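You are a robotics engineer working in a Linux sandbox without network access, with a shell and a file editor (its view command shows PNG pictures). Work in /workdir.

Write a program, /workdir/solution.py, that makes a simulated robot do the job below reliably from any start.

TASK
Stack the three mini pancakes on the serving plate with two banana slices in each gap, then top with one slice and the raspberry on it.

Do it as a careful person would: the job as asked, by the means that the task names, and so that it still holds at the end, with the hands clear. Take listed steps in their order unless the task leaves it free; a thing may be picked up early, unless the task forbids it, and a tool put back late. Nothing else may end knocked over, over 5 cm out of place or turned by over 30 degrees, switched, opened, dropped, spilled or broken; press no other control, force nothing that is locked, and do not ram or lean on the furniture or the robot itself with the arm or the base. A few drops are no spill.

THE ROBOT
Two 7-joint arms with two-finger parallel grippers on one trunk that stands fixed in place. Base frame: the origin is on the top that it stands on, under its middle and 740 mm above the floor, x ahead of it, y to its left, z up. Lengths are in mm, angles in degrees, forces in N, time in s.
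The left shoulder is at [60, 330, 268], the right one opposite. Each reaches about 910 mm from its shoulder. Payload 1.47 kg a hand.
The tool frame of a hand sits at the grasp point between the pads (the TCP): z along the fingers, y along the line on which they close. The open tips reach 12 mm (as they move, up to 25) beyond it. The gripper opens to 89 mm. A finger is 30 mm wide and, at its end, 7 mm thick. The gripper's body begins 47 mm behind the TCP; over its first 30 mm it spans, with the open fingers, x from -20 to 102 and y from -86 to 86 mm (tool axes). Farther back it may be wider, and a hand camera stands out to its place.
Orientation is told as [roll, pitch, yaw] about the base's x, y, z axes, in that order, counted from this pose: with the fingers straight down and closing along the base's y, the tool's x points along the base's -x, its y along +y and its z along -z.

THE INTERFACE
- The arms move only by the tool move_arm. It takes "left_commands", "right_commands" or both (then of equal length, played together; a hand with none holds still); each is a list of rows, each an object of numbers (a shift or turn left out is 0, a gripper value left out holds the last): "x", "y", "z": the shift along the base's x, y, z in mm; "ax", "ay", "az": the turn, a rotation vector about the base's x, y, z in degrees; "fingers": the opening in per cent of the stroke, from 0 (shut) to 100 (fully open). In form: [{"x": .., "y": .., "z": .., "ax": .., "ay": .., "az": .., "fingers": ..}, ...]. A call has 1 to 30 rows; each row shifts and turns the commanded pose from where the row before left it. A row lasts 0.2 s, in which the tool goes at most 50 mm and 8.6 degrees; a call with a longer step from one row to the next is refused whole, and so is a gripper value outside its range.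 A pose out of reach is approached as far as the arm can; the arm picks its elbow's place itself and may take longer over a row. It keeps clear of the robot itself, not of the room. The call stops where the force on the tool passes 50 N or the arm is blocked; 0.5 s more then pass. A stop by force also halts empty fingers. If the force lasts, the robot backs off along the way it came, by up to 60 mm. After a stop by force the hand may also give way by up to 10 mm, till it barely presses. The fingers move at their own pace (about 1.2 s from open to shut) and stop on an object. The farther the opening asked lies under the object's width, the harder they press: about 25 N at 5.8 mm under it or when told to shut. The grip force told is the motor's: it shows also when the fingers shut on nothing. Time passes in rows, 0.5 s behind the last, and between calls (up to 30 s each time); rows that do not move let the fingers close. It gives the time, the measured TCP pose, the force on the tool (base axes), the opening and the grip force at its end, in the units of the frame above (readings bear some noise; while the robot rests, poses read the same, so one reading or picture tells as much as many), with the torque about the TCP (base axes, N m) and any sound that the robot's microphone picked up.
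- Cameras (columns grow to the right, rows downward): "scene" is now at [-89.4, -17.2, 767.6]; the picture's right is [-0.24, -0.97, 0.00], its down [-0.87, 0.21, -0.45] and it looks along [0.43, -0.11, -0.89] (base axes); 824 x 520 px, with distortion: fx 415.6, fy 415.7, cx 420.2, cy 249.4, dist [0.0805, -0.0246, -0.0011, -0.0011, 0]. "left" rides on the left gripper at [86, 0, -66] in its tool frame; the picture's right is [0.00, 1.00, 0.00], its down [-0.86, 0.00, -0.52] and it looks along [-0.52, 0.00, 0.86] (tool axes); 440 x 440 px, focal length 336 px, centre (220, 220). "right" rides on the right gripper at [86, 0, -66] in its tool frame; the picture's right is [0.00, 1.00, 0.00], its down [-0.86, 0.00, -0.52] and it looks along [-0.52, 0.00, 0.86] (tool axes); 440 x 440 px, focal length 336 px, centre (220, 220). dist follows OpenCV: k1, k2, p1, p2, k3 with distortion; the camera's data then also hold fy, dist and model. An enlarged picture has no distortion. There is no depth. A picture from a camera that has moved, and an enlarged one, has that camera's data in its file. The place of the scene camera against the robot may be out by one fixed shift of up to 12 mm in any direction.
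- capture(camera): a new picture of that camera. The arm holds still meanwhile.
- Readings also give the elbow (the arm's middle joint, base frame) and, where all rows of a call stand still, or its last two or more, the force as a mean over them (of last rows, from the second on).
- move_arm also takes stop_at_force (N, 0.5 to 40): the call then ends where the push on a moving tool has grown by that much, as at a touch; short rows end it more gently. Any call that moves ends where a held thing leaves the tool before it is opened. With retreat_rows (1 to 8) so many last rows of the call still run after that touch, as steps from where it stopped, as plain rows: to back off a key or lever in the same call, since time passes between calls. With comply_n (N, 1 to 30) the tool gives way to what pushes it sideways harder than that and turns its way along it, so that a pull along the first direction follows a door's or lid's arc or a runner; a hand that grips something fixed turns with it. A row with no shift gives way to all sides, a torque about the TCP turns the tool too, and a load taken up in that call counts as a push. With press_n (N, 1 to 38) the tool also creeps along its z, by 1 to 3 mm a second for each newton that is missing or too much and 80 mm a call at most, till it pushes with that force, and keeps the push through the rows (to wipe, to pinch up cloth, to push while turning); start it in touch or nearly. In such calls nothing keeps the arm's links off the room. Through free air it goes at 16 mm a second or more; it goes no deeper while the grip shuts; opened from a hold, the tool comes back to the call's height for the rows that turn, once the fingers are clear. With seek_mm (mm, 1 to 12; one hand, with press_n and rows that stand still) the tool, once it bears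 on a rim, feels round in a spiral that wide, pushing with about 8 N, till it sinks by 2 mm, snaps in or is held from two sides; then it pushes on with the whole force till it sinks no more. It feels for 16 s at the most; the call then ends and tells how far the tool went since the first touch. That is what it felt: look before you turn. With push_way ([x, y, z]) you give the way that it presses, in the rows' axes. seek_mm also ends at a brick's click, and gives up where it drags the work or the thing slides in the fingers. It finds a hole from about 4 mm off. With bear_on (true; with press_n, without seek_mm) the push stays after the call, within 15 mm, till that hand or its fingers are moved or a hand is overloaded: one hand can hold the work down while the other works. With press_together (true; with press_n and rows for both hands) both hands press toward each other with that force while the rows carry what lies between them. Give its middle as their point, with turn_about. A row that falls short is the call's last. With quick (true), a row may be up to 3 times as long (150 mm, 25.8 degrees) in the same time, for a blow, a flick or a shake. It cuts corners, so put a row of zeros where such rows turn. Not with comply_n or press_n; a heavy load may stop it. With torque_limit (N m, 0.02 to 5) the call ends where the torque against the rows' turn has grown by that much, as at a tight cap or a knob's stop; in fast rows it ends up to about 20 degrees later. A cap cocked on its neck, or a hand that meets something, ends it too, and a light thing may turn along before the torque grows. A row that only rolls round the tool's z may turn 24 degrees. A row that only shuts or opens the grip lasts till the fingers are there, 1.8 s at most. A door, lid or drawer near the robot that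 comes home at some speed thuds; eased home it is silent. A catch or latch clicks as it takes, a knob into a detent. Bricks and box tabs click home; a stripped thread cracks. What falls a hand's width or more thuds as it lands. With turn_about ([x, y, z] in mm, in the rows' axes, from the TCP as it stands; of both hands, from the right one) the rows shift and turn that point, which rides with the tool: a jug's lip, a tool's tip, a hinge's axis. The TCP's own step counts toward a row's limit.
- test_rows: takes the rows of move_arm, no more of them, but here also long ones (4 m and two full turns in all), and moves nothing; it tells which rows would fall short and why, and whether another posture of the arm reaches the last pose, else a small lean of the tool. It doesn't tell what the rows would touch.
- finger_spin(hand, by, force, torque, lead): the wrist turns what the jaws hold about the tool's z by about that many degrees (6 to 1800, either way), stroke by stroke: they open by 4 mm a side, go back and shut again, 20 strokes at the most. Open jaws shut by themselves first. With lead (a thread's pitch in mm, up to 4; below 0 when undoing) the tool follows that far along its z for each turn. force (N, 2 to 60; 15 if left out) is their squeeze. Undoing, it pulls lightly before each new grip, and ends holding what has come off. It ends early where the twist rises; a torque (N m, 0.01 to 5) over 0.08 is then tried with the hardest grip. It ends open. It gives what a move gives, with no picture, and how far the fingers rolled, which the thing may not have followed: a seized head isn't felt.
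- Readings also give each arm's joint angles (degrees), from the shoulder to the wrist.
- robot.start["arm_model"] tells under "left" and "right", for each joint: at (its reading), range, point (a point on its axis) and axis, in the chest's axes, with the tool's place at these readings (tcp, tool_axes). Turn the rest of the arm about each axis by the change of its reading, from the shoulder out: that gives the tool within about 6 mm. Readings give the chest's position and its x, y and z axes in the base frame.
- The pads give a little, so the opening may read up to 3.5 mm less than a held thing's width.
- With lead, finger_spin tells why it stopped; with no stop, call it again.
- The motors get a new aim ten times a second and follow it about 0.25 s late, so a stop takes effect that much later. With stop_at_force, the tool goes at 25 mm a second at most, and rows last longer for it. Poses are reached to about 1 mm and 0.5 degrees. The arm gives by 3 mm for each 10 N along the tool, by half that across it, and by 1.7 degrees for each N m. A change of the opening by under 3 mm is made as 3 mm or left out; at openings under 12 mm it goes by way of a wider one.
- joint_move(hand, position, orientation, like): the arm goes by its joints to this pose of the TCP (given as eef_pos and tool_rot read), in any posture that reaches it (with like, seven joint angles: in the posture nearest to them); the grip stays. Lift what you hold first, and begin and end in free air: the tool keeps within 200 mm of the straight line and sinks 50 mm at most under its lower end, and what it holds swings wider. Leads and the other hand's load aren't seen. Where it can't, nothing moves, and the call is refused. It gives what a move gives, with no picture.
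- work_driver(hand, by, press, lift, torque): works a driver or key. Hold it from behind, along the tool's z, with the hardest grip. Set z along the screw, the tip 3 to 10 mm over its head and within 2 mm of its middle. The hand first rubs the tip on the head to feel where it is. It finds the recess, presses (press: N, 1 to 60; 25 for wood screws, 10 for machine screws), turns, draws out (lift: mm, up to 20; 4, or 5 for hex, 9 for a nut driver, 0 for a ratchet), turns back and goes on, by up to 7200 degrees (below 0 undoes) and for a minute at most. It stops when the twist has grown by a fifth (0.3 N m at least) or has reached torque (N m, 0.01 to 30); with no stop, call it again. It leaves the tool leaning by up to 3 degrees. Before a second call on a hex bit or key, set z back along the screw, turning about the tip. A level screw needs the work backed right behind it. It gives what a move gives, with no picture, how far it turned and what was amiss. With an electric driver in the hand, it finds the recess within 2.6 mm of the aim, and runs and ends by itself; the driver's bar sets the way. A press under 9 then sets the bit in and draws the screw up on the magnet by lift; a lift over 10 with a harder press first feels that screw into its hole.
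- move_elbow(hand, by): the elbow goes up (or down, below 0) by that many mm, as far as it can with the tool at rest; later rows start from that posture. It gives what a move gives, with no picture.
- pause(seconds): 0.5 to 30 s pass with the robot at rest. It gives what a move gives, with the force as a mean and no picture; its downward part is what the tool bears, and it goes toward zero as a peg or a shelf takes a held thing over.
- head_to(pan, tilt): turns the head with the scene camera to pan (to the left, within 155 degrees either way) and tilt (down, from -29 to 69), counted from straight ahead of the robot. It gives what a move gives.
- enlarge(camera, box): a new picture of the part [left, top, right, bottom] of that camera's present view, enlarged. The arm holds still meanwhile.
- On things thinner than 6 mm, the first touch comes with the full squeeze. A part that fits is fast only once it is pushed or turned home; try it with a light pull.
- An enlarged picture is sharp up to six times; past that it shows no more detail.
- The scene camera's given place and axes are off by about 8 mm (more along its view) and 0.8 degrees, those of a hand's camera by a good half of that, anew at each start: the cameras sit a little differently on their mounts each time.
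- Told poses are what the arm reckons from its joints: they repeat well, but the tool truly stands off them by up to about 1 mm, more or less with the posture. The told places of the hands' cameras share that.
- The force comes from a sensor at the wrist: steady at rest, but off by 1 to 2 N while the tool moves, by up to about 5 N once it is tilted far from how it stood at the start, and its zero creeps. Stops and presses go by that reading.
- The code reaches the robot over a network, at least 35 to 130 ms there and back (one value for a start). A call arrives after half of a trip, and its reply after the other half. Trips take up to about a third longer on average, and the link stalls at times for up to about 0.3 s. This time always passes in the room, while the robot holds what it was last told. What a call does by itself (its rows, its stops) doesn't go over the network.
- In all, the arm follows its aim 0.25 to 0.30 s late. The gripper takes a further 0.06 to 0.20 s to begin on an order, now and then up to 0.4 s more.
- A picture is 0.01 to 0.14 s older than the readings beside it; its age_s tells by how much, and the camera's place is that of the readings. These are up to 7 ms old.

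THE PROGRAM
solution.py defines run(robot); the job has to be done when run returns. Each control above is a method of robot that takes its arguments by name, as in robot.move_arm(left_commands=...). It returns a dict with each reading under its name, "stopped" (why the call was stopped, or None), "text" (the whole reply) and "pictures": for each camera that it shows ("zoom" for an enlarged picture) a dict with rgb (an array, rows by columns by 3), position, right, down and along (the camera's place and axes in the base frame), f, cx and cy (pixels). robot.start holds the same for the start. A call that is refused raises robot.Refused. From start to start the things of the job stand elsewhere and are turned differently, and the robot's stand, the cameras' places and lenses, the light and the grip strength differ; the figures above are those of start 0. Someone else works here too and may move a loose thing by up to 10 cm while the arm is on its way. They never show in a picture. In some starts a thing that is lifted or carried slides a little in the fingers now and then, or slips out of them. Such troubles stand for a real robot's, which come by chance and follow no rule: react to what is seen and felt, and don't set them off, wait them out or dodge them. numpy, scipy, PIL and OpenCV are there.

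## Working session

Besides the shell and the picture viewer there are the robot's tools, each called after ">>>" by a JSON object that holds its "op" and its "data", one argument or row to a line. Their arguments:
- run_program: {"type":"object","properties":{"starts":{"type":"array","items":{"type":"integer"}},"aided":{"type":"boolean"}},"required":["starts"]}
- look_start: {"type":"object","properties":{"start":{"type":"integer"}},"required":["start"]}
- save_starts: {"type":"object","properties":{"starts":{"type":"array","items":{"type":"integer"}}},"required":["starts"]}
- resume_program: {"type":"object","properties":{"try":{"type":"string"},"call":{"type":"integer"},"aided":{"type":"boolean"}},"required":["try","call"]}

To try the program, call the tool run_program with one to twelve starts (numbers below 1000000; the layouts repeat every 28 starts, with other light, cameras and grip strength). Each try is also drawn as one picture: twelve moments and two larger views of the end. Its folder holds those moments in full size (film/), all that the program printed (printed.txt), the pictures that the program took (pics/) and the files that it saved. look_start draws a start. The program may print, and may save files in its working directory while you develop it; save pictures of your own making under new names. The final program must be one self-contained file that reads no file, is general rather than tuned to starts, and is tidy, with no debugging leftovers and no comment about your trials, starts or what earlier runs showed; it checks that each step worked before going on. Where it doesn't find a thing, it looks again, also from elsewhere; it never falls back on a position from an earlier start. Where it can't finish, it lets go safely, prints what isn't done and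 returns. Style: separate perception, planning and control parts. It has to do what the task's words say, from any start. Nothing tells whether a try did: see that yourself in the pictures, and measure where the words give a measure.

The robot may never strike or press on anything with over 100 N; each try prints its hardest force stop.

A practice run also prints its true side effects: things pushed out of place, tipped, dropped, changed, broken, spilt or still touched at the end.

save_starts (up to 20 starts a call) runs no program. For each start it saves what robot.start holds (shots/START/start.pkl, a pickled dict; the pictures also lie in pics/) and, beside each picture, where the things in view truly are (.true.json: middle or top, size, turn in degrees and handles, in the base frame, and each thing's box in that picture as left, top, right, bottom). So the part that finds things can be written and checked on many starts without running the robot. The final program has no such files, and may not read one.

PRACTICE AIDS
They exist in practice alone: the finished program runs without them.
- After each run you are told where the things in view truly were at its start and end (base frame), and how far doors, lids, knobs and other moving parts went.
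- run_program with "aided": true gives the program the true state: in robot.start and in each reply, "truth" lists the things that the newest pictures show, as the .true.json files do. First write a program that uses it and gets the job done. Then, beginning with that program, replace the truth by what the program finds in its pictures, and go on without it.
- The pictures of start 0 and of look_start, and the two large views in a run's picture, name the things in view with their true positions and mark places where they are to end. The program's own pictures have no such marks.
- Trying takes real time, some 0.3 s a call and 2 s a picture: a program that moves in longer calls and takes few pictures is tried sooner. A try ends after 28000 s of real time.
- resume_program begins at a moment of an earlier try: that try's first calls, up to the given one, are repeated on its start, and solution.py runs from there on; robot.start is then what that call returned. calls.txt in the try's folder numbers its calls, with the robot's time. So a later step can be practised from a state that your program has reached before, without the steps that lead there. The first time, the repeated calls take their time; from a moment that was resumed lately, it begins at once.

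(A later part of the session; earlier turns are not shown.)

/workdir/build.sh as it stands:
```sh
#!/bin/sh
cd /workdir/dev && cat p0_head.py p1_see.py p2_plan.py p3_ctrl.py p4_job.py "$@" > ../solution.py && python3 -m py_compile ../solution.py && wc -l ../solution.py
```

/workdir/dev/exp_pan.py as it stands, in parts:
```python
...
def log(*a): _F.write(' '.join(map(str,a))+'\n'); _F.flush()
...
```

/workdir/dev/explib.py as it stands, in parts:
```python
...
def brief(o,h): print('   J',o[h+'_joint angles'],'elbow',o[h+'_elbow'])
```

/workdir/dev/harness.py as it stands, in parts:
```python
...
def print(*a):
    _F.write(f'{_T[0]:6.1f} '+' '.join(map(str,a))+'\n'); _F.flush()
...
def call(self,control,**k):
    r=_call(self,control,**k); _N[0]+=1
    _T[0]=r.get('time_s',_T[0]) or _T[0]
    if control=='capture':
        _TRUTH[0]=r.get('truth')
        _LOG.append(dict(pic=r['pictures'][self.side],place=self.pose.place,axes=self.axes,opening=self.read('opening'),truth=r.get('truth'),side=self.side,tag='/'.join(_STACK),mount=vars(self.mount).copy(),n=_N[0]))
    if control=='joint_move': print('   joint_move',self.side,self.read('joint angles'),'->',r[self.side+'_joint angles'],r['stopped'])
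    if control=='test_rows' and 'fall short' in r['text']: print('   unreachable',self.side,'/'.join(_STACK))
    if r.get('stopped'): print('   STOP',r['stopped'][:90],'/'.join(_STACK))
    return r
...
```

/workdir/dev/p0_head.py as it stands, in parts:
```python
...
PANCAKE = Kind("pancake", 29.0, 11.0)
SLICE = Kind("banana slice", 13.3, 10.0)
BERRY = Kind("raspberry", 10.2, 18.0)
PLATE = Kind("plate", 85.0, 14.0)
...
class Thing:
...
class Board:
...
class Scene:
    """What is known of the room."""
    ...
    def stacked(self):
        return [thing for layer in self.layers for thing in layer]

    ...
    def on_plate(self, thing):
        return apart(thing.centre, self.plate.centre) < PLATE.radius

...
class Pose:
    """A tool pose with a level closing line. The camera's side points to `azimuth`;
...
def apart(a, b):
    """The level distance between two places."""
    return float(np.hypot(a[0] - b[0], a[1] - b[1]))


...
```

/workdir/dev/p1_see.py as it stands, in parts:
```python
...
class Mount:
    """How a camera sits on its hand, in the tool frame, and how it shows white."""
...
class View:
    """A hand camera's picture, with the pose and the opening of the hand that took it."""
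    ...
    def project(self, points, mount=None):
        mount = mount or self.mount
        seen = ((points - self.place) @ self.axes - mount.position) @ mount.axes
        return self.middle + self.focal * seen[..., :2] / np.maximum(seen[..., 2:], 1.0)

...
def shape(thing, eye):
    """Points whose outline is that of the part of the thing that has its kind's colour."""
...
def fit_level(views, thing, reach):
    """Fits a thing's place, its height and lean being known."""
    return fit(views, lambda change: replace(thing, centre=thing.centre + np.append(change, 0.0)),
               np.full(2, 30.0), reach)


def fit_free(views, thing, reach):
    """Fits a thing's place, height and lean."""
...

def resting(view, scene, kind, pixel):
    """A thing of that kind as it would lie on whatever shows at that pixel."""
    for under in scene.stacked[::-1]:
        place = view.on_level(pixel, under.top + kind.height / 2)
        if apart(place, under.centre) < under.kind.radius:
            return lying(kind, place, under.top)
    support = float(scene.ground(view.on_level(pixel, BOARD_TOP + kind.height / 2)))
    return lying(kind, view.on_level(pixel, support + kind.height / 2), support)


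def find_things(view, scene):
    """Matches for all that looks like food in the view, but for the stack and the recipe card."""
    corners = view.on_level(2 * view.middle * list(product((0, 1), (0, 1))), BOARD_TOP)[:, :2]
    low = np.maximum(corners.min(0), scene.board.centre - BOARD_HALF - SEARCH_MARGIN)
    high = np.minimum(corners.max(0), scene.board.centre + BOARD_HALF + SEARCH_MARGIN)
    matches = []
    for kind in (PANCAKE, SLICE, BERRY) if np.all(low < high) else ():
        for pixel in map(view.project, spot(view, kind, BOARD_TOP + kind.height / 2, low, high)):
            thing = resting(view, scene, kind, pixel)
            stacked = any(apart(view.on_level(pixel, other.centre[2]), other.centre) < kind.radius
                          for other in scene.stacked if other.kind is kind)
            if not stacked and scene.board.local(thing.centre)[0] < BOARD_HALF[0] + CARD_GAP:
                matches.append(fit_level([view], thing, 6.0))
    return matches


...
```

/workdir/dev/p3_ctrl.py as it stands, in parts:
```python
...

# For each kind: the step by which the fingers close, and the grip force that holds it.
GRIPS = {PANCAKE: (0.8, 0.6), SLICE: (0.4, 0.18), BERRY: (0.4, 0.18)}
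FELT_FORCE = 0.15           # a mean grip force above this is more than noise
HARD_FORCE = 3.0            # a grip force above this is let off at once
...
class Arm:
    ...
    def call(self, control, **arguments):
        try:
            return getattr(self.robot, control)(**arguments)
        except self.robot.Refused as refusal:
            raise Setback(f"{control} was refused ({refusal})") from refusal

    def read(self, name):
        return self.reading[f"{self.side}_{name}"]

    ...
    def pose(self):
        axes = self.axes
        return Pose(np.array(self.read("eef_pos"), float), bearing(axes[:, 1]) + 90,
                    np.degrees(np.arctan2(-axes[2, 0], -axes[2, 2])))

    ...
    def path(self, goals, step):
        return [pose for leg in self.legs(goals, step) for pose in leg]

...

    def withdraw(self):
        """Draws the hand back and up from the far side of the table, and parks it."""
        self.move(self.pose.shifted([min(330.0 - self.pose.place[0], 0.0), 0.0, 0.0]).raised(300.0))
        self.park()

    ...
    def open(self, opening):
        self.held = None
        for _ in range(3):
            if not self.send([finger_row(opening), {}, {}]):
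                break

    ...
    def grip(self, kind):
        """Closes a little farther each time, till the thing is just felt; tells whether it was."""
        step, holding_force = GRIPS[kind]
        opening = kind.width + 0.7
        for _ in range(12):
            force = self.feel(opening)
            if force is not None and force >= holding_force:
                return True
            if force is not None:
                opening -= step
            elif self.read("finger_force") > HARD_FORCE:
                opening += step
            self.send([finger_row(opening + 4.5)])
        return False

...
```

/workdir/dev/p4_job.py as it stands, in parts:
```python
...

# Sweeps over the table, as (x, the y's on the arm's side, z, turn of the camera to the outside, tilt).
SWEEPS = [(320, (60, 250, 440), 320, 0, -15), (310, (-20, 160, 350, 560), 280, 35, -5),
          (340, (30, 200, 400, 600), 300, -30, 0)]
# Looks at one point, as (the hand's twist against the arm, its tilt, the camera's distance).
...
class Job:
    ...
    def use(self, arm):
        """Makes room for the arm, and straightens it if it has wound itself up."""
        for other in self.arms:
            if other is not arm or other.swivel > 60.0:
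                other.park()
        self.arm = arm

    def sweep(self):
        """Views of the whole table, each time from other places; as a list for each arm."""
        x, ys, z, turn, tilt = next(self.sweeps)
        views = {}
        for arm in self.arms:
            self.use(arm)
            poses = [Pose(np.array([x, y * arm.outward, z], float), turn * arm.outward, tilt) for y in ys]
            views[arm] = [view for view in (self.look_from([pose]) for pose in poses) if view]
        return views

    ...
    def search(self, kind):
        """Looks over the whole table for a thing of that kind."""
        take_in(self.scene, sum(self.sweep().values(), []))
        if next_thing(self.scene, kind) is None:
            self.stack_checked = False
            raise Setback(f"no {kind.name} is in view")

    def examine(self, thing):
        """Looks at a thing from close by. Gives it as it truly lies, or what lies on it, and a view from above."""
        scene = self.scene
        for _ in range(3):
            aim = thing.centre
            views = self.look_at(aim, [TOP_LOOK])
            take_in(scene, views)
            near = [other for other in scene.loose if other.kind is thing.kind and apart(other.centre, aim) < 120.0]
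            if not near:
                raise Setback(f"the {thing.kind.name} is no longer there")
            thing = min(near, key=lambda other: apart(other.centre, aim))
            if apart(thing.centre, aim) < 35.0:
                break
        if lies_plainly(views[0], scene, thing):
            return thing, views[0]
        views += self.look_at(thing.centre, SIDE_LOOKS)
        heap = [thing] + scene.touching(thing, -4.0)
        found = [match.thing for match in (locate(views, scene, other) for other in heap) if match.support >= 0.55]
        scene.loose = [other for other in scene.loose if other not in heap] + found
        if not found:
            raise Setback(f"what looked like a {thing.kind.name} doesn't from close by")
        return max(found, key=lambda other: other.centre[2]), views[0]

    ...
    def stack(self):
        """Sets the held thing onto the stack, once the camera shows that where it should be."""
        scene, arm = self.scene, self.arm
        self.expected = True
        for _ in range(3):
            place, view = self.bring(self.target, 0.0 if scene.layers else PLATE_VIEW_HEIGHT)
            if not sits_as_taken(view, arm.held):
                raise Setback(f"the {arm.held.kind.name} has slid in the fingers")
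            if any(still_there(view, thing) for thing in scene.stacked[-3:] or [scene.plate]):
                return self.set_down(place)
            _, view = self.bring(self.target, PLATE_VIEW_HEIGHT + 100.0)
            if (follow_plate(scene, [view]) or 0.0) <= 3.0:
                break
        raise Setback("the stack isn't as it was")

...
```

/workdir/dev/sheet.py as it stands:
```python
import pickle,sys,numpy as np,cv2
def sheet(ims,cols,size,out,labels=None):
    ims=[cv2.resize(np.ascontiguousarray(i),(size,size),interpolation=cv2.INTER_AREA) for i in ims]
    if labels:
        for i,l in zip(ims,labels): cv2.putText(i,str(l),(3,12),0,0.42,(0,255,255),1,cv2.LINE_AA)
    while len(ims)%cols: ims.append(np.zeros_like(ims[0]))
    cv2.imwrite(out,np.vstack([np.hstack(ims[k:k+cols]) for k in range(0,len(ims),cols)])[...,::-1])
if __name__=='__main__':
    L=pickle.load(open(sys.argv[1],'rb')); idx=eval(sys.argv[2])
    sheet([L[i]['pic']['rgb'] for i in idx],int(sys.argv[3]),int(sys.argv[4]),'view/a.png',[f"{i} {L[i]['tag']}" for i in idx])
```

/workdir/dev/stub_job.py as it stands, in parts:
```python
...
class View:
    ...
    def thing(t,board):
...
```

View /workdir/runs/022_start10/film.png

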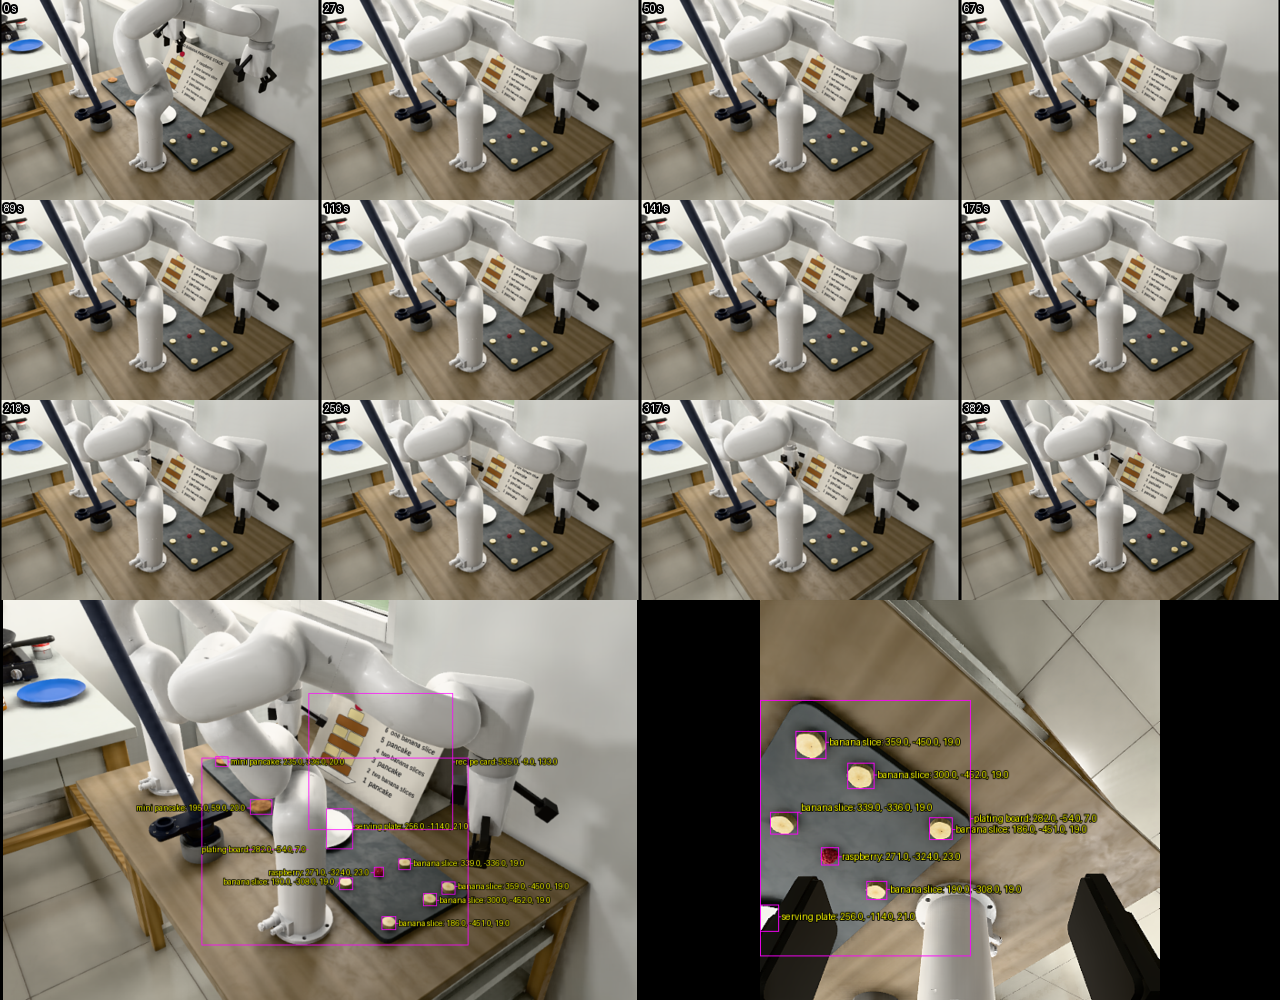

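```bash
cd /workdir && grep -l "0.0S" runs/022_*/log.txt; cat -n runs/022_start10/log.txt | cut -c1-120; cd dev && python3 - <<'E'
p1=open('p1_see.py').read(); p3=open('p3_ctrl.py').read(); p4=open('p4_job.py').read()
p1=p1.replace('''                matches.append(fit_level([view], thing, 6.0))
    return matches
''','''                matches.append(fit_roughly([view], thing))
    return matches
''').replace('''def resting(''','''def fit_roughly(views, thing):
    """Fits a thing's place. If it may lean, it gets nearly the support that it has when free to."""
    match = fit_level(views, thing, 6.0)
    if 0.0 < match.support < 0.8:
        match.support = max(match.support, 0.8 * fit_free(views, match.thing, 8.0).support)
    return match


def resting(''')
p3=p3.replace('''# For each kind: the step by which the fingers close, and the grip force that holds it.
GRIPS = {PANCAKE: (0.8, 0.6), SLICE: (0.4, 0.18), BERRY: (0.4, 0.18)}
''','''HOLDING_FORCE = {PANCAKE: 0.3, SLICE: 0.18, BERRY: 0.18}
GRIP_STEP = 0.4             # the jaws bite hard once they are asked to go a millimetre too far
''').replace('''        step, holding_force = GRIPS[kind]
''','').replace('force >= holding_force','force >= HOLDING_FORCE[kind]').replace('opening -= step','opening -= GRIP_STEP').replace('opening += step','opening += GRIP_STEP').replace('for _ in range(12):','for _ in range(13):')
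p3=p3.replace('''    def withdraw(self):''','''    def raise_elbow(self):
        if self.swivel > 60.0:
            self.reading = self.call("move_elbow", hand=self.side, by=300.0)

    def withdraw(self):''')
p4=p4.replace('''# Sweeps over the table, as (x, the y's on the arm's side, z, turn of the camera to the outside, tilt).
SWEEPS = [(320, (60, 250, 440), 320, 0, -15), (310, (-20, 160, 350, 560), 280, 35, -5),
          (340, (30, 200, 400, 600), 300, -30, 0)]''','''# Sweeps over the table, as (x, y's to either side of the middle, z, the camera's turn to the outside, tilt).
SWEEPS = [(320, (60, 250, 440), 320, 0, -15), (310, (90, 270, 470), 280, 35, -5), (330, (40, 220, 420), 350, -30, 0)]''')
p4=p4.replace('''        views = {}
        for arm in self.arms:
            self.use(arm)
            poses = [Pose(np.array([x, y * arm.outward, z], float), turn * arm.outward, tilt) for y in ys]
''','''        middle = self.scene.board.centre[1] if self.scene else 0.0
        ys = sorted((middle + side * y for y in ys for side in (-1, 1)), key=abs)
        views = {}
        for arm in self.arms:
            self.use(arm)
            poses = [Pose(np.array([x, y, z], float), turn * arm.outward, tilt) for y in ys if y * arm.outward >= 0]
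''')
p4=p4.replace('''        scene = self.scene
        for _ in range(3):
            aim = (self.target''','''        scene = self.scene
        self.use(self.arm)
        for _ in range(3):
            aim = (self.target''')
p4=p4.replace('''        for other in self.arms:
            if other is not arm or other.swivel > 60.0:''','''        arm.raise_elbow()
        for other in self.arms:
            if other is not arm or other.swivel > 60.0:''')
p4=p4.replace("scene.stacked[-3:] or [scene.plate]","scene.stacked[:-4:-1] or [scene.plate]")
open('p1_see.py','w').write(p1); open('p3_ctrl.py','w').write(p3); open('p4_job.py','w').write(p4)
h=open('harness.py').read().replace("if control=='joint_move': print('   joint_move',","if control in('joint_move','move_elbow'): print('  ',control,self.read('elbow'),r[self.side+'_elbow'],np.array(r[self.side+'_eef_pos'])-self.pose.place,")
open('harness.py','w').write(h)
E
cat > lib2.py <<'E'
import sys,time,pickle,glob; sys.path.insert(0,'/workdir/dev')
from sheet import sheet
for p in ('p0_head','p1_see','p2_plan'): exec(compile(open(f'/workdir/dev/{p}.py').read(),p,'exec'),globals())
KN={'mini pancake':PANCAKE,'banana slice':SLICE,'raspberry':BERRY,'serving plate':PLATE}
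np.set_printoptions(precision=1,suppress=True)
def load(r):
    L=pickle.load(open(r+'/log.pkl','rb')); m={}
    for l in L: m[l['side']]=Mount(**l['mount'])
    for l in L: l['v']=lambda l=l:View(l['pic'],l['place'],l['axes'],l['opening'],m[l['side']])
    return L
def scene_of(L):
    tb=[t for l in L for t in l['truth'] if t['name']=='plating board'][0]; tp=[t for l in L for t in l['truth'] if t['name']=='serving plate'][0]
    return Scene(Board(np.array(tb['centre'][:2]),tb['yaw']+90),Thing(PLATE,np.array(tp['centre'],float)),[np.array([60,330.]),np.array([60,-330.])])
def draw(view,things,col=(0,255,0),im=None,k=1):
    if im is None:
        im=cv2.resize(view.rgb.clip(0,255).astype(np.uint8),None,fx=k,fy=k)
    for t in things:
        h=cv2.convexHull((((view.project(shape(t,view.eye))+.5)*k-.5)*16).astype(np.int32)); cv2.polylines(im,[h],True,col,1,cv2.LINE_AA,4)
    return im
E
cat > t6.py <<'E'
from lib2 import *
L=load('/workdir/runs/021_start0'); s=scene_of(L)
for i in list(range(6))+list(range(69,95)):
    l=L[i]; t0=time.process_time(); M=find_things(l['v'](),s); out=[]
    for m in M:
        d=min([apart(t['centre'],m.thing.centre) for t in l['truth'] if KN.get(t['name']) is m.thing.kind]+[99])
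        if s.on_plate(m.thing): continue
        if d>15 and m.support>.2 or d<15 and m.support<.8: out.append(f"{'FP' if d>15 else 'ok'} {m.thing.kind.name[:3]}{m.thing.centre[:2].round()} {m.support:.2f}")
    print(i,round(time.process_time()-t0,1),len(M),*out)
E
python3 t6.py
```

```text
runs/022_start10/log.txt
     1	0.18 57.1 57.3 0.10 0.07 0.03 0.53 | 0.1 0.1 0.9 0.4 | [0, 1, 1] 0
     2	0.18 57.5 57.3 0.00 0.10 0.63 | 0.5 0.6 0.5 0.7 | [0, -1, 0] 0
     3	0.18 56.7 56.3 0.07 0.00 0.03 0.07 0.80 | 1.5 0.8 1.1 1.2 | [0, 0, 1] 0
     4	0.18 57.9 57.6 0.07 0.40 | 0.0 0.1 0.1 0.0 | [0, 0, 8] 0
     5	0.3 56.7 56.8 0.00 0.22 0.10 0.13 0.67 | 1.2 0.5 0.1 0.3 | [0, 0, 0] 0
     6	0.3 57.1 57.3 0.07 0.03 0.13 0.90 | 0.5 0.2 0.8 0.8 | [-1, 0, 1] 0
     7	0.3 57.5 57.3 0.00 0.00 0.33 | 0.6 0.7 0.5 0.1 | [-1, 0, 0] 0
     8	0.18 57.5 57.6 0.13 0.13 0.60 | 0.2 0.0S 0.4 0.2 0.8 | [0, 1, 0] 0
     9	0.18 56.7 56.8 0.03 0.10 0.07 0.03 0.67 | 0.5 1.3 0.5 1.0 | [0, 0, 1] 0
    10	0.18 55.9 56.0 0.03 0.07 0.00 0.07 0.07 0.07 1.17 | 0.8 0.7 1.2 1.4 | [0, 0, 1] 0
    11	0.3 56.3 56.3 0.13 0.03 0.00 0.00 0.10 0.37 | 0.7 0.3 0.4 1.0 | [0, -1, 1] 0
    12	0.42 57.5 57.6 0.07 0.10 0.47 | 0.7 0.6 0.8 0.4 | [0, 1, 0] 0
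0 1.0 9 FP pan[222. 314.] 0.80 FP ban[369. 313.] 0.25 FP ban[238. 340.] 0.27
1 0.5 4 ok pan[226. 301.] 0.78
2 0.3 2
3 0.5 1
4 0.9 10 FP ban[ 134. -402.] 0.35 FP ban[ 111. -396.] 0.29 FP ban[ 134. -422.] 0.34 ok ban[ 199. -495.] 0.04 ok ras[ 268. -467.] 0.78
5 0.6 9 ok ban[ 194. -396.] 0.79 FP ban[ 134. -282.] 0.23 FP ban[ 411. -283.] 0.23
69 0.8 8
70 1.0 10 ok pan[224. 303.] 0.77 FP ban[136. 287.] 0.23
71 0.9 11 ok pan[224. 294.] 0.78
72 0.3 2
73 0.7 7 FP ban[ 132. -143.] 0.29 FP ban[147. 311.] 0.21
74 0.7 5
75 1.0 13 FP ban[13. 83.] 0.24 FP ban[ 134. -512.] 0.34 ok ras[ 271. -467.] 0.78
76 0.8 8 FP ban[ 142. -372.] 0.22
77 0.4 6 ok pan[220. 300.] 0.77 FP ban[123. 280.] 0.25
78 0.9 12 FP pan[213. 307.] 0.77 FP ban[368. 315.] 0.22
79 0.4 1 ok pan[226. 304.] 0.75
80 0.3 2 ok pan[223. 297.] 0.78
81 0.1 1
82 0.9 7 FP ban[ 134. -358.] 0.28
83 0.9 9 FP pan[  15. -668.] 0.42 FP ban[ 134. -368.] 0.23 FP ban[ 132. -277.] 0.27 FP ban[ 290. -578.] 0.56
84 0.6 5 FP ban[ 134. -377.] 0.29
85 0.3 4 ok ras[ 272. -469.] 0.73
86 0.1 2
87 1.0 12 FP pan[224. 314.] 0.77 FP ban[371. 312.] 0.22
88 0.4 3 ok pan[227. 299.] 0.78
89 0.2 1
90 0.6 3
91 0.7 9 FP ban[ 110. -396.] 0.22 FP ban[ 133. -394.] 0.27 FP ban[ 411. -262.] 0.25
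92 0.6 9 FP ban[ 411. -274.] 0.21
93 0.4 6 ok pan[235. 297.] 0.75
94 0.2 2 ok pan[223. 296.] 0.78
```

```bash
cd /workdir && ./build.sh harness.py && cat > brief.sh <<'E'
#!/bin/sh
# brief.sh RUNGLOB : the notable lines of the logs
for d in /workdir/runs/$1; do echo "== $d"; python3 - $d/log.txt <<'P'
import sys,re
last=None; n=0
for l in open(sys.argv[1]):
    l=l.rstrip()
    if 'fit_held' in l:
        m=re.search(r'sup ([\d.]+) slide \[\s*(\S+)\s+(\S+).*?pitch (\d+)',l)
        if float(m[1])>=.7 and abs(float(m[2]))<2.5 and int(m[4])<8: continue
    elif ' lower ' in l:
        if float(l.split()[2])<1.8: continue
    elif ' grip ' in l:
        if 'EV' not in l and 'True' in l: continue
    elif 'placed?' in l:
        m=re.search(r' ([\d.]+) \[\s*(\S+)\s+(\S+)',l)
        if float(m[1])>=.75 and max(abs(float(m[2])),abs(float(m[3])))<2.5: continue
    elif any(k in l for k in ('follow_plate ok',' take #','set_down [',' inspect #',' examine (',' plan left',' plan right',' prepare Board')): continue
    elif 'still_there' in l and ' stack ' in l and 'True' in l: continue
    k=l[7:]
    if k==last: n+=1; continue
    if n: print('      (x%d)'%(n+1)); n=0
    last=k; print(l[:190])
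P
done
E
chmod +x brief.sh
```

```text
1536 ../solution.py
```

>>> {"op": "run_program", "data": {
  "starts": [0,5,7,18],
  "aided": true
}}

```text
start 0: the program ran to its end; ended at 599 s after 554 calls; force stops 0; side effects: none; picture: runs/023_start0/film.png
truly, at the start (base frame, mm): mini pancake middle [231.0, 299.0, 17.0], turned -166.0 degrees; mini pancake middle [185.0, -48.0, 20.0], turned -20.0 degrees; mini pancake middle [340.0, 224.0, 20.0], turned -108.0 degrees; banana slice middle [185.0, -489.0, 19.0], turned 24.0 degrees; banana slice middle [324.0, -374.0, 19.0], turned 0.0 degrees; banana slice middle [361.0, -539.0, 19.0], turned 9.0 degrees; banana slice middle [195.0, -396.0, 19.0], turned -13.0 degrees; banana slice middle [219.0, -536.0, 19.0], turned -164.0 degrees; raspberry middle [269.0, -468.0, 23.0], turned 123.0 degrees; serving plate middle [247.0, -198.0, 21.0], turned -90.0 degrees; recipe card middle [525.0, -78.0, 133.0], turned -91.0 degrees; plating board middle [271.0, -138.0, 7.0], turned -90.0 degrees
truly, at the end (base frame, mm): mini pancake middle [246.0, -200.0, 66.0], turned 64.0 degrees; mini pancake middle [246.0, -198.0, 25.0], turned -19.0 degrees; mini pancake middle [247.0, -199.0, 45.0], turned -143.0 degrees; banana slice middle [259.0, -191.0, 56.0], turned 110.0 degrees; banana slice middle [246.0, -200.0, 77.0], turned 95.0 degrees; banana slice middle [234.0, -207.0, 35.0], turned 34.0 degrees; banana slice middle [234.0, -208.0, 56.0], turned -76.0 degrees; raspberry middle [244.0, -200.0, 91.0], turned -169.0 degrees; serving plate middle [247.0, -198.0, 21.0], turned -90.0 degrees

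start 5: the program ran to its end; ended at 570 s after 520 calls; force stops 0; side effects: none; picture: runs/023_start5/film.png
truly, at the start (base frame, mm): mini pancake middle [253.0, 210.0, 20.0], turned 52.0 degrees; mini pancake middle [422.0, 151.0, 20.0], turned 168.0 degrees; mini pancake middle [341.0, 298.0, 16.0], turned 106.0 degrees; banana slice middle [241.0, -10.0, 19.0], turned 110.0 degrees; banana slice middle [233.0, -537.0, 19.0], turned 34.0 degrees; banana slice middle [233.0, -474.0, 19.0], turned -30.0 degrees; banana slice middle [421.0, -454.0, 19.0], turned 99.0 degrees; banana slice middle [355.0, -553.0, 19.0], turned -148.0 degrees; raspberry middle [381.0, -442.0, 23.0], turned -177.0 degrees; serving plate middle [349.0, -164.0, 21.0], turned 64.0 degrees; recipe card middle [581.0, -105.0, 133.0], turned -90.0 degrees; plating board middle [328.0, -142.0, 7.0], turned -91.0 degrees
truly, at the end (base frame, mm): mini pancake middle [348.0, -165.0, 45.0], turned 12.0 degrees; mini pancake middle [350.0, -165.0, 25.0], turned 165.0 degrees; mini pancake middle [349.0, -164.0, 66.0], turned -42.0 degrees; banana slice middle [350.0, -165.0, 77.0], turned 114.0 degrees; banana slice middle [337.0, -173.0, 35.0], turned 177.0 degrees; banana slice middle [337.0, -172.0, 56.0], turned -80.0 degrees; raspberry middle [348.0, -165.0, 91.0], turned -128.0 degrees; serving plate middle [349.0, -164.0, 21.0], turned 64.0 degrees

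start 7: the program ran to its end; ended at 709 s after 615 calls; force stops 0; side effects: none; picture: runs/023_start7/film.png
truly, at the start (base frame, mm): mini pancake middle [221.0, 339.0, 16.0], turned -56.0 degrees; mini pancake middle [205.0, -23.0, 20.0], turned -29.0 degrees; mini pancake middle [273.0, 195.0, 20.0], turned 85.0 degrees; banana slice middle [185.0, -486.0, 19.0], turned 84.0 degrees; banana slice middle [216.0, -334.0, 19.0], turned 11.0 degrees; banana slice middle [309.0, -475.0, 19.0], turned 176.0 degrees; banana slice middle [320.0, -340.0, 19.0], turned 174.0 degrees; banana slice middle [264.0, -542.0, 12.0], turned -46.0 degrees; raspberry middle [374.0, -439.0, 23.0], turned 156.0 degrees; serving plate middle [310.0, -181.0, 21.0], turned -80.0 degrees; recipe card middle [529.0, -28.0, 133.0], turned -91.0 degrees; plating board middle [270.0, -100.0, 7.0], turned -90.0 degrees
truly, at the end (base frame, mm): mini pancake middle [309.0, -181.0, 66.0], turned 133.0 degrees; mini pancake middle [309.0, -180.0, 25.0], turned -63.0 degrees; mini pancake middle [310.0, -181.0, 45.0], turned 47.0 degrees; banana slice middle [296.0, -189.0, 56.0], turned 166.0 degrees; banana slice middle [298.0, -190.0, 35.0], turned 43.0 degrees; banana slice middle [323.0, -175.0, 56.0], turned -122.0 degrees; banana slice middle [322.0, -172.0, 35.0], turned -153.0 degrees; banana slice middle [310.0, -182.0, 77.0], turned 117.0 degrees; raspberry middle [309.0, -182.0, 91.0], turned -110.0 degrees; serving plate middle [310.0, -181.0, 21.0], turned -80.0 degrees

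start 18: the program ran to its end; ended at 634 s after 549 calls; force stops 0; side effects: none; picture: runs/023_start18/film.png
truly, at the start (base frame, mm): mini pancake middle [190.0, 23.0, 20.0], turned 82.0 degrees; mini pancake middle [221.0, 118.0, 20.0], turned 20.0 degrees; banana slice middle [272.0, -518.0, 19.0], turned -163.0 degrees; banana slice middle [223.0, -478.0, 19.0], turned -152.0 degrees; banana slice middle [255.0, -325.0, 19.0], turned 174.0 degrees; banana slice middle [328.0, -543.0, 13.0], turned 2.0 degrees; banana slice middle [318.0, -354.0, 19.0], turned 48.0 degrees; raspberry middle [318.0, -430.0, 23.0], turned 124.0 degrees; serving plate middle [245.0, -160.0, 21.0], turned -90.0 degrees; recipe card middle [517.0, -126.0, 133.0], turned -90.0 degrees; plating board middle [270.0, -100.0, 7.0], turned -90.0 degrees
truly, at the end (base frame, mm): mini pancake middle [245.0, -160.0, 25.0], turned 78.0 degrees; mini pancake middle [245.0, -159.0, 66.0], turned -7.0 degrees; mini pancake middle [245.0, -160.0, 45.0], turned -16.0 degrees; banana slice middle [329.0, -544.0, 13.0], turned 3.0 degrees; raspberry middle [318.0, -430.0, 23.0], turned 124.0 degrees; serving plate middle [245.0, -160.0, 21.0], turned -90.0 degrees
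```

```bash
cd /workdir && ./brief.sh '023_*' | head -150
```

```text
== /workdir/runs/023_start0
  52.9    calibrate 6 views <pla [ 246.7 -197.7   21. ] lean 0 err [-0.3  0.3  0. ] tilt 0> sup 0.93 [ 82.5  -1.6 -64.8] white [ 5.8  0.7 -6.5]
  63.6    unreachable left prepare
  75.8    calibrate 6 views <pla [ 246.3 -198.    21. ] lean 0 err [-0.7 -0.   0. ] tilt 0> sup 0.96 [ 88.4   2.9 -74.3] white [ 3.2  1.1 -4.3]
 122.8    unreachable left inspect
 225.0    locate <pan [339.7 223.7  19.5] lean 0 err [-0.3 -0.3 -0.5] tilt 0> sup 0.93
 391.1    locate <pan [231.1 299.   17. ] lean 27 err [ 0.1  0.  -0. ] tilt 26> sup 0.96
 391.1    unreachable left advance/plan
      (x2)
 432.9    fit_held img 74 sup 0.00 slide [ 3. -0.  0.] pitch 1 believed err [ 19.1 -26.1  48.4] tilt 0
 439.6 Looking again: the pancake isn't in the hand.
 455.5    joint_move [-147.1, 476.1, 424.0] [-13.9, 241.9, 543.1] [0.2 0.1 0. ] left [26.2, -64.6, -49.8, 137.3, -43.9, 94.8, 44.7] -> [-50.0, -32.9, 0.0, 141.4, -0.2, 71.7, -0.2] None
 455.5    unreachable right advance/examine
      (x7)
 467.4    locate <pan [232.7 281.5  19.5] lean 0 err [-0.3 -0.5 -0.5] tilt 0> sup 0.81
 467.4    unreachable right advance/plan
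      (x11)
 563.0    locate <ras [ 269.1 -467.5   23. ] lean 0 err [0.1 0.5 0. ] tilt 0> sup 0.60
 566.6    still_there True img 99 take raspberry 0.94 [ 2.1 -1.4  0. ] err [0.1 0.5 0. ] tilt 0
 598.9 Done: the stack is complete.
== /workdir/runs/023_start18
  52.3    calibrate 6 views <pla [ 245.  -161.4   21. ] lean 0 err [-0.  -1.4  0. ] tilt 0> sup 0.92 [ 91.4   1.9 -66.2] white [-0.8  0.8 -0. ]
  65.7    unreachable left prepare
  76.2    calibrate 6 views <pla [ 244.9 -160.    21. ] lean 0 err [-0.1  0.   0. ] tilt 0> sup 0.99 [ 77.3   2.4 -56.8] white [ 0.6  0.6 -1.2]
 179.5    follow_plate 1.51
 193.2    locate <ban [ 317.1 -354.4   19. ] lean 0 err [-0.9 -0.4  0. ] tilt 0> sup 0.85
 235.5    still_there False img 45 take pancake 0.00 [0. 0. 0.] err [18.5 55.2 -0.5] tilt 0
 235.5 Looking again: the pancake isn't where it was.
 246.4    locate <pan [181.3 307.8  19.5] lean 0 err [ 0.3 -0.2 -0.5] tilt 0> sup 0.94
 362.3    locate <ban [ 272.1 -517.    19. ] lean 0 err [0.1 1.  0. ] tilt 0> sup 0.92
 475.3 Looking again: the banana slice is no longer there.
      (x2)
 484.5    move_elbow [50.0, 142.0, 499.0] [86.2, 167.1, 516.1] [0.2 0.3 0.1] left [-73.9, -32.3, 126.2, 105.8, 38.0, 43.8, -24.7] -> [-88.2, -25.0, 143.9, 107.2, 22.9, 38.8, -15.3] None
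 493.4    joint_move [-146.0, 460.1, 439.0] [-14.1, 242.8, 543.1] [ 0.5 -0.4  0.2] left [-157.1, 61.1, 130.8, 137.7, -41.9, 91.8, 42.4] -> [-49.7, -32.7, 0.1, 141.4, -0.5, 71.4, 0.8] None
 520.4 Looking again: the banana slice is no longer there.
      (x2)
 559.1    locate <ban [ 328.7 -542.    12.6] lean 90 err [ 0.7  1.  -0.4] tilt 90> sup 0.94
 589.0 Looking again: the hand can't get the banana slice to its place.
 627.3 Looking again: the banana slice is no longer there.
 627.3 Looking again: the left hand gets no view of the place.
      (x66)
 634.0 Not done: the stack still lacks 0 x pancake, 1 x banana slice, 1 x raspberry.
== /workdir/runs/023_start5
  51.9    calibrate 6 views <pla [ 348.9 -164.2   21. ] lean 0 err [-0.1 -0.2  0. ] tilt 0> sup 0.95 [ 96.5   3.3 -72.4] white [ 1.9  0.4 -2.3]
  75.1    calibrate 6 views <pla [ 349.  -164.2   21. ] lean 0 err [ 0.  -0.2  0. ] tilt 0> sup 0.94 [ 81.6   3.3 -62.2] white [ 2.4  0.8 -3.2]
 224.2    locate <pan [252.3 210.4  19.5] lean 0 err [-0.7  0.4 -0.5] tilt 0> sup 0.91
 226.5    move_elbow [247.0, -197.1, 458.0] [155.9, -173.2, 502.1] [ 0.   0.2 -0.4] right [23.7, 45.0, 62.2, 95.4, -45.8, 71.0, -32.4] -> [52.5, 28.5, 21.7, 97.9, -16.9, 59.1, -49.3] None
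 368.8    joint_move [-116.0, -362.1, 506.2] [-13.9, -240.8, 542.0] [ 0.3  0.1 -0.1] right [-0.1, -44.5, -38.4, 140.3, -26.5, 78.4, 25.8] -> [-50.2, -33.1, 0.2, 141.7, -0.1, 71.1, -0.3] None
 379.6    locate <pan [341.8 298.5  16.1] lean 24 err [ 0.8 -0.5  0.1] tilt 23> sup 0.88
 388.6    still_there True img 72 take pancake 0.67 [-0.6  0.1  0. ] err [ 0.9 -0.1  0.1] tilt 23
 529.0    locate <ras [ 381.1 -441.9   23. ] lean 0 err [0.1 0.1 0. ] tilt 0> sup 0.64
 532.6    still_there True img 97 take raspberry 0.98 [ 2.4 -1.   0. ] err [0.1 0.1 0. ] tilt 0
 570.2 Done: the stack is complete.
== /workdir/runs/023_start7
  55.0    calibrate 6 views <pla [ 310.  -181.1   21. ] lean 0 err [-0.  -0.1  0. ] tilt 0> sup 0.98 [ 80.1   0.1 -65.6] white [ 3.4  0.  -3.4]
  79.0    calibrate 6 views <pla [ 309.8 -180.9   21. ] lean 0 err [-0.2  0.1  0. ] tilt 0> sup 1.00 [ 93.8  -1.9 -72.1] white [ 1.9  0.7 -2.6]
 226.4    move_elbow [15.9, -217.2, 540.2] [36.0, -226.1, 546.1] [ 0.  -0.3 -0.2] right [-45.0, -18.5, 111.3, 125.8, 29.9, 35.3, -21.3] -> [-51.4, -14.3, 118.3, 126.4, 22.4, 33.4, -16.1] Non
 235.1    joint_move [-144.0, -509.1, 389.0] [-13.9, -240.8, 541.9] [-0.1  0.3  0.3] right [-147.3, 72.2, 129.5, 136.7, -48.6, 100.8, 50.0] -> [-50.2, -33.0, 0.1, 141.5, 0.3, 71.5, -0.3] Non
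 280.7    move_elbow [86.1, -493.0, 515.9] [35.1, -418.1, 551.1] [-0.4 -0.1 -0.2] right [-96.3, 38.5, 123.7, 159.5, -41.2, 52.6, 31.1] -> [-122.3, 26.1, 151.1, 161.5, -18.5, 43.6, 13.7] None
 288.7    joint_move [-146.8, -455.9, 440.9] [-15.1, -240.1, 542.0] [ 0.5  0.7 -0.3] right [-158.1, 60.8, 131.1, 138.2, -41.2, 90.8, 41.9] -> [-50.0, -33.2, 0.3, 141.9, 0.2, 71.1, 0.6] None
 392.0    locate <pan [220.8 339.6  15.7] lean 25 err [-0.2  0.6 -0.3] tilt 24> sup 0.97
 483.4    fit_held img 79 sup 0.00 slide [-0. -0.  0.] pitch 0 believed err [ 0.   0.2 40.3] tilt 0
 490.7 Looking again: the pancake isn't in the hand.
 505.9    move_elbow [-50.9, 546.9, 437.9] [-105.9, 425.1, 495.9] [ 0.  -0.1  0. ] left [-125.4, 62.4, 137.9, 165.6, -41.1, 69.4, 33.8] -> [-154.2, 49.9, 165.0, 168.2, -14.2, 56.7, 11.1] Non
 513.4    joint_move [-144.8, 452.9, 445.9] [-15.1, 242.0, 542.1] [ 0.1 -0.8 -0.3] left [-158.6, 59.7, 131.3, 137.8, -40.5, 90.6, 41.3] -> [-49.8, -33.0, 0.1, 141.4, -0.1, 71.6, 0.3] None
 580.8    locate <ban [ 264.5 -541.5   11.9] lean 34 err [ 0.5  0.5 -0.1] tilt 35> sup 0.99
 709.1 Done: the stack is complete.
```

```bash
cd /workdir && wc -l dev/p*.py && cat build.sh && cat dev/p0_head.py
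```

```text
  256 dev/p0_head.py
  447 dev/p1_see.py
  255 dev/p2_plan.py
  186 dev/p3_ctrl.py
  314 dev/p4_job.py
 1458 total
#!/bin/sh
cd /workdir/dev && cat p0_head.py p1_see.py p2_plan.py p3_ctrl.py p4_job.py "$@" > ../solution.py && python3 -m py_compile ../solution.py && wc -l ../solution.py
"""Stacks three mini pancakes with banana slices between them and a raspberry on top.

Lengths are in mm, angles in degrees, forces in N; places are in the robot's base frame.
Parts: the things, the room and the hand's geometry, perception, planning, control, the job.
"""
from dataclasses import dataclass, field, replace
from itertools import cycle, product

import cv2
import numpy as np
from scipy import ndimage
from scipy.optimize import least_squares
from scipy.spatial.transform import Rotation

UP = np.array([0.0, 0.0, 1.0])


# ======================================================================================
# The things, the room and the hand's geometry
# ======================================================================================

@dataclass(frozen=True)
class Kind:
    """A sort of round thing."""
    name: str
    radius: float
    height: float

    @property
    def width(self):
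        return 2 * self.radius


PANCAKE = Kind("pancake", 29.0, 11.0)
SLICE = Kind("banana slice", 13.3, 10.0)
BERRY = Kind("raspberry", 10.2, 18.0)
PLATE = Kind("plate", 85.0, 14.0)
RECIPE = [(PANCAKE, 1), (SLICE, 2), (PANCAKE, 1), (SLICE, 2), (PANCAKE, 1), (SLICE, 1), (BERRY, 1)]
STACK_TOLERANCE = 5.5       # how far from its place a thing of the stack may lie

# Circles, as (radius, height above the middle), that outline what a camera tells apart by colour.
RIMS = {PANCAKE: [(27.3, 5.5), (27.7, 3.2)], SLICE: [(13.4, 5.0), (13.4, -4.6)], BERRY: [(10.2, 0.0)],
        PLATE: [(85.0, 7.0)]}

WORK_AREA = np.array([[70.0, -740.0], [560.0, 740.0]])
BOARD_HALF = np.array([120.0, 430.0])
BOARD_TOP = 14.0
PLATE_FLOOR = 5.0           # the plate's well, above its foot
CARD_GAP = 20.0             # the recipe card's foot stands at least this far behind the board
CARD_SLOPE = 0.7            # and the card leans back by this much per mm of height
POST_RADIUS = 65.0          # of the arms' feet

STROKE = 89.0
FINGER_HALF = 15.0
CAMERA_PLACE = np.array([86.0, 0.0, -66.0])     # in the tool frame
CLEAR_RAY = np.array([-0.36, 0.0, 0.933])       # the middle of what the camera sees past the fingers


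@dataclass(eq=False)
class Thing:
    kind: Kind
    centre: np.ndarray
    normal: np.ndarray = field(default_factory=UP.copy)

    @property
    def lean(self):
        return np.degrees(np.arccos(np.clip(self.normal[2], -1, 1)))

    @property
    def half_height(self):
        lean = np.radians(self.lean)
        return self.kind.height / 2 * abs(np.cos(lean)) + self.kind.radius * np.sin(lean)

    @property
    def top(self):
        return self.centre[2] + self.half_height

    @property
    def bottom(self):
        return self.centre[2] - self.half_height


def lying(kind, place, support):
    """A thing of this kind that lies flat at `place` on a support of that height."""
    return Thing(kind, np.array([place[0], place[1], support + kind.height / 2]))


@dataclass
class Board:
    centre: np.ndarray
    turn: float

    def local(self, points):
        offset = np.asarray(points)[..., :2] - self.centre
        return np.stack([offset @ heading(self.turn)[:2], offset @ heading(self.turn + 90)[:2]], -1)

    def outside(self, points):
        """How far the points lie outside the board's outline (below 0: inside)."""
        over = np.abs(self.local(points)) - BOARD_HALF
        return np.linalg.norm(np.maximum(over, 0), axis=-1) + np.minimum(over.max(-1), 0)


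@dataclass
class Scene:
    """What is known of the room."""
    board: Board
    plate: Thing
    posts: list
    loose: list = field(default_factory=list)
    layers: list = field(default_factory=list)
    troubles: list = field(default_factory=list)    # places at which taking a thing went wrong
    wanted_free: list = field(default_factory=list)  # places at which a thing blocks its neighbour

    @property
    def stacked(self):
        return [thing for layer in self.layers for thing in layer]

    @property
    def floor(self):
        return self.plate.bottom + PLATE_FLOOR

    def level(self, layer):
        """The height on which that layer of the recipe rests."""
        return self.floor + sum(kind.height for kind, _ in RECIPE[:layer])

    @property
    def next_layer(self):
        """The index of the layer to which the next thing belongs."""
        count = len(self.layers)
        return count - (count > 0 and len(self.layers[-1]) < RECIPE[count - 1][1])

    def stack(self, thing):
        if self.next_layer == len(self.layers):
            self.layers.append([])
        self.layers[-1].append(thing)

    def missing(self, kind):
        """How many things of that kind the stack still lacks."""
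        return (sum(count for other, count in RECIPE if other is kind)
                - sum(thing.kind is kind for thing in self.stacked))

    def trouble(self, thing):
        return sum(apart(place, thing.centre) < 10.0 for place in self.troubles)

    def on_plate(self, thing):
        return apart(thing.centre, self.plate.centre) < PLATE.radius

    def in_the_way(self, thing):
        return self.on_plate(thing) or any(apart(place, thing.centre) < 10.0 for place in self.wanted_free)

    def touching(self, thing, gap=0.0):
        """The other loose things whose outlines come that near to the thing's."""
        return [other for other in self.loose if other is not thing
                and apart(other.centre, thing.centre) < other.kind.radius + thing.kind.radius + gap]

    def ground(self, points):
        """The height of the table, the board or the plate's dish under the points."""
        height = np.where(self.board.outside(points) < 0, BOARD_TOP, 0.0)
        radius = np.linalg.norm(np.asarray(points)[..., :2] - self.plate.centre[:2], axis=-1)
        dish = np.interp(radius, [55, PLATE.radius], [self.floor, self.plate.top])
        return np.where(radius < PLATE.radius, dish, height)

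    def clearance(self, points, but=(), level=None):
        """The least distance from the points to anything but the given things.
        What ends below `level` is left out, as it carries the thing worked on."""
        level = -1.0 if level is None else level + 2.0
        gaps = []
        if level < 0:
            gaps.append(points[:, 2])
        if level < BOARD_TOP:
            gaps.append(np.maximum(self.board.outside(points), points[:, 2] - BOARD_TOP))
        behind = self.board.local(points)[:, 0] - BOARD_HALF[0] - CARD_GAP
        gaps.append((points[:, 2] * CARD_SLOPE - behind) * 0.8)
        gaps += [np.linalg.norm(points[:, :2] - post, axis=1) - POST_RADIUS for post in self.posts]
        for thing in [self.plate] + self.loose + self.stacked:
            if thing in but or thing.top < level:
                continue
            radius = np.linalg.norm(points[:, :2] - thing.centre[:2], axis=1)
            over = points[:, 2] - (self.ground(points) if thing is self.plate else thing.top)
            if thing is self.plate and level > self.floor:
                over = np.where(radius < 55, np.inf, over)
            gaps.append(np.maximum(radius - thing.kind.radius, over))
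        return min(gap.min() for gap in gaps)


@dataclass(frozen=True, eq=False)
class Pose:
    """A tool pose with a level closing line. The camera's side points to `azimuth`;
    a `tilt` above 0 leans the wrist to that side."""
    place: np.ndarray
    azimuth: float
    tilt: float = 0.0

    @property
    def axes(self):
        out, tilt = heading(self.azimuth), np.radians(self.tilt)
        x = out * np.cos(tilt) - UP * np.sin(tilt)
        z = -out * np.sin(tilt) - UP * np.cos(tilt)
        return np.column_stack([x, heading(self.azimuth - 90), z])

    def shifted(self, shift):
        return replace(self, place=self.place + shift)

    def raised(self, height):
        """The same pose, but at least at that height."""
        return self.shifted(UP * max(height - self.place[2], 0.0))


def heading(angle):
    return np.array([np.cos(np.radians(angle)), np.sin(np.radians(angle)), 0.0])


def bearing(vector):
    return np.degrees(np.arctan2(vector[1], vector[0]))


def wrap(angle):
    return (angle + 180.0) % 360.0 - 180.0


def unit(vector):
    return vector / np.linalg.norm(vector, axis=-1, keepdims=True)


def apart(a, b):
    """The level distance between two places."""
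    return float(np.hypot(a[0] - b[0], a[1] - b[1]))


def tip_reach(opening):
    """How far the finger tips stand beyond the TCP; they ride on links 55 mm long."""
    return np.sqrt(55.0 ** 2 - (opening / 2 - 9.0) ** 2) - 29.9


def finger_points(opening):
    """Points on the outline of both fingers' ends, in the tool frame."""
    tip, half = tip_reach(opening), opening / 2
    return np.array([(x, side * (half + out), tip - back)
                     for side in (-1, 1) for x in np.linspace(-FINGER_HALF, FINGER_HALF, 5)
                     for out, back in ((0, 0), (7, 0), (0, 12), (9, 12))])


def link_points(opening):
    """Points on the outline of the links that carry the fingers, in the tool frame."""
    tip, half = tip_reach(opening), opening / 2
    return np.array([(x, side * (half + out), tip - back) for side in (-1, 1) for x in (-17, 17)
                     for out, back in ((14, 25), (26, 42), (42, 60), (0, 42))])


def hand_points(opening):
    """Points on the outline of the rest of the hand and the wrist, in the tool frame."""
    camera = [(x, y, -47) for x in (40, 70, 102) for y in (-16, 16)]
    body = [(radius * np.cos(a), radius * np.sin(a), z) for a in np.arange(8) * np.pi / 4
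            for radius, z in ((28, -47), (55, -100), (60, -170), (75, -250))]
    return np.vstack([link_points(opening), camera, body])
```

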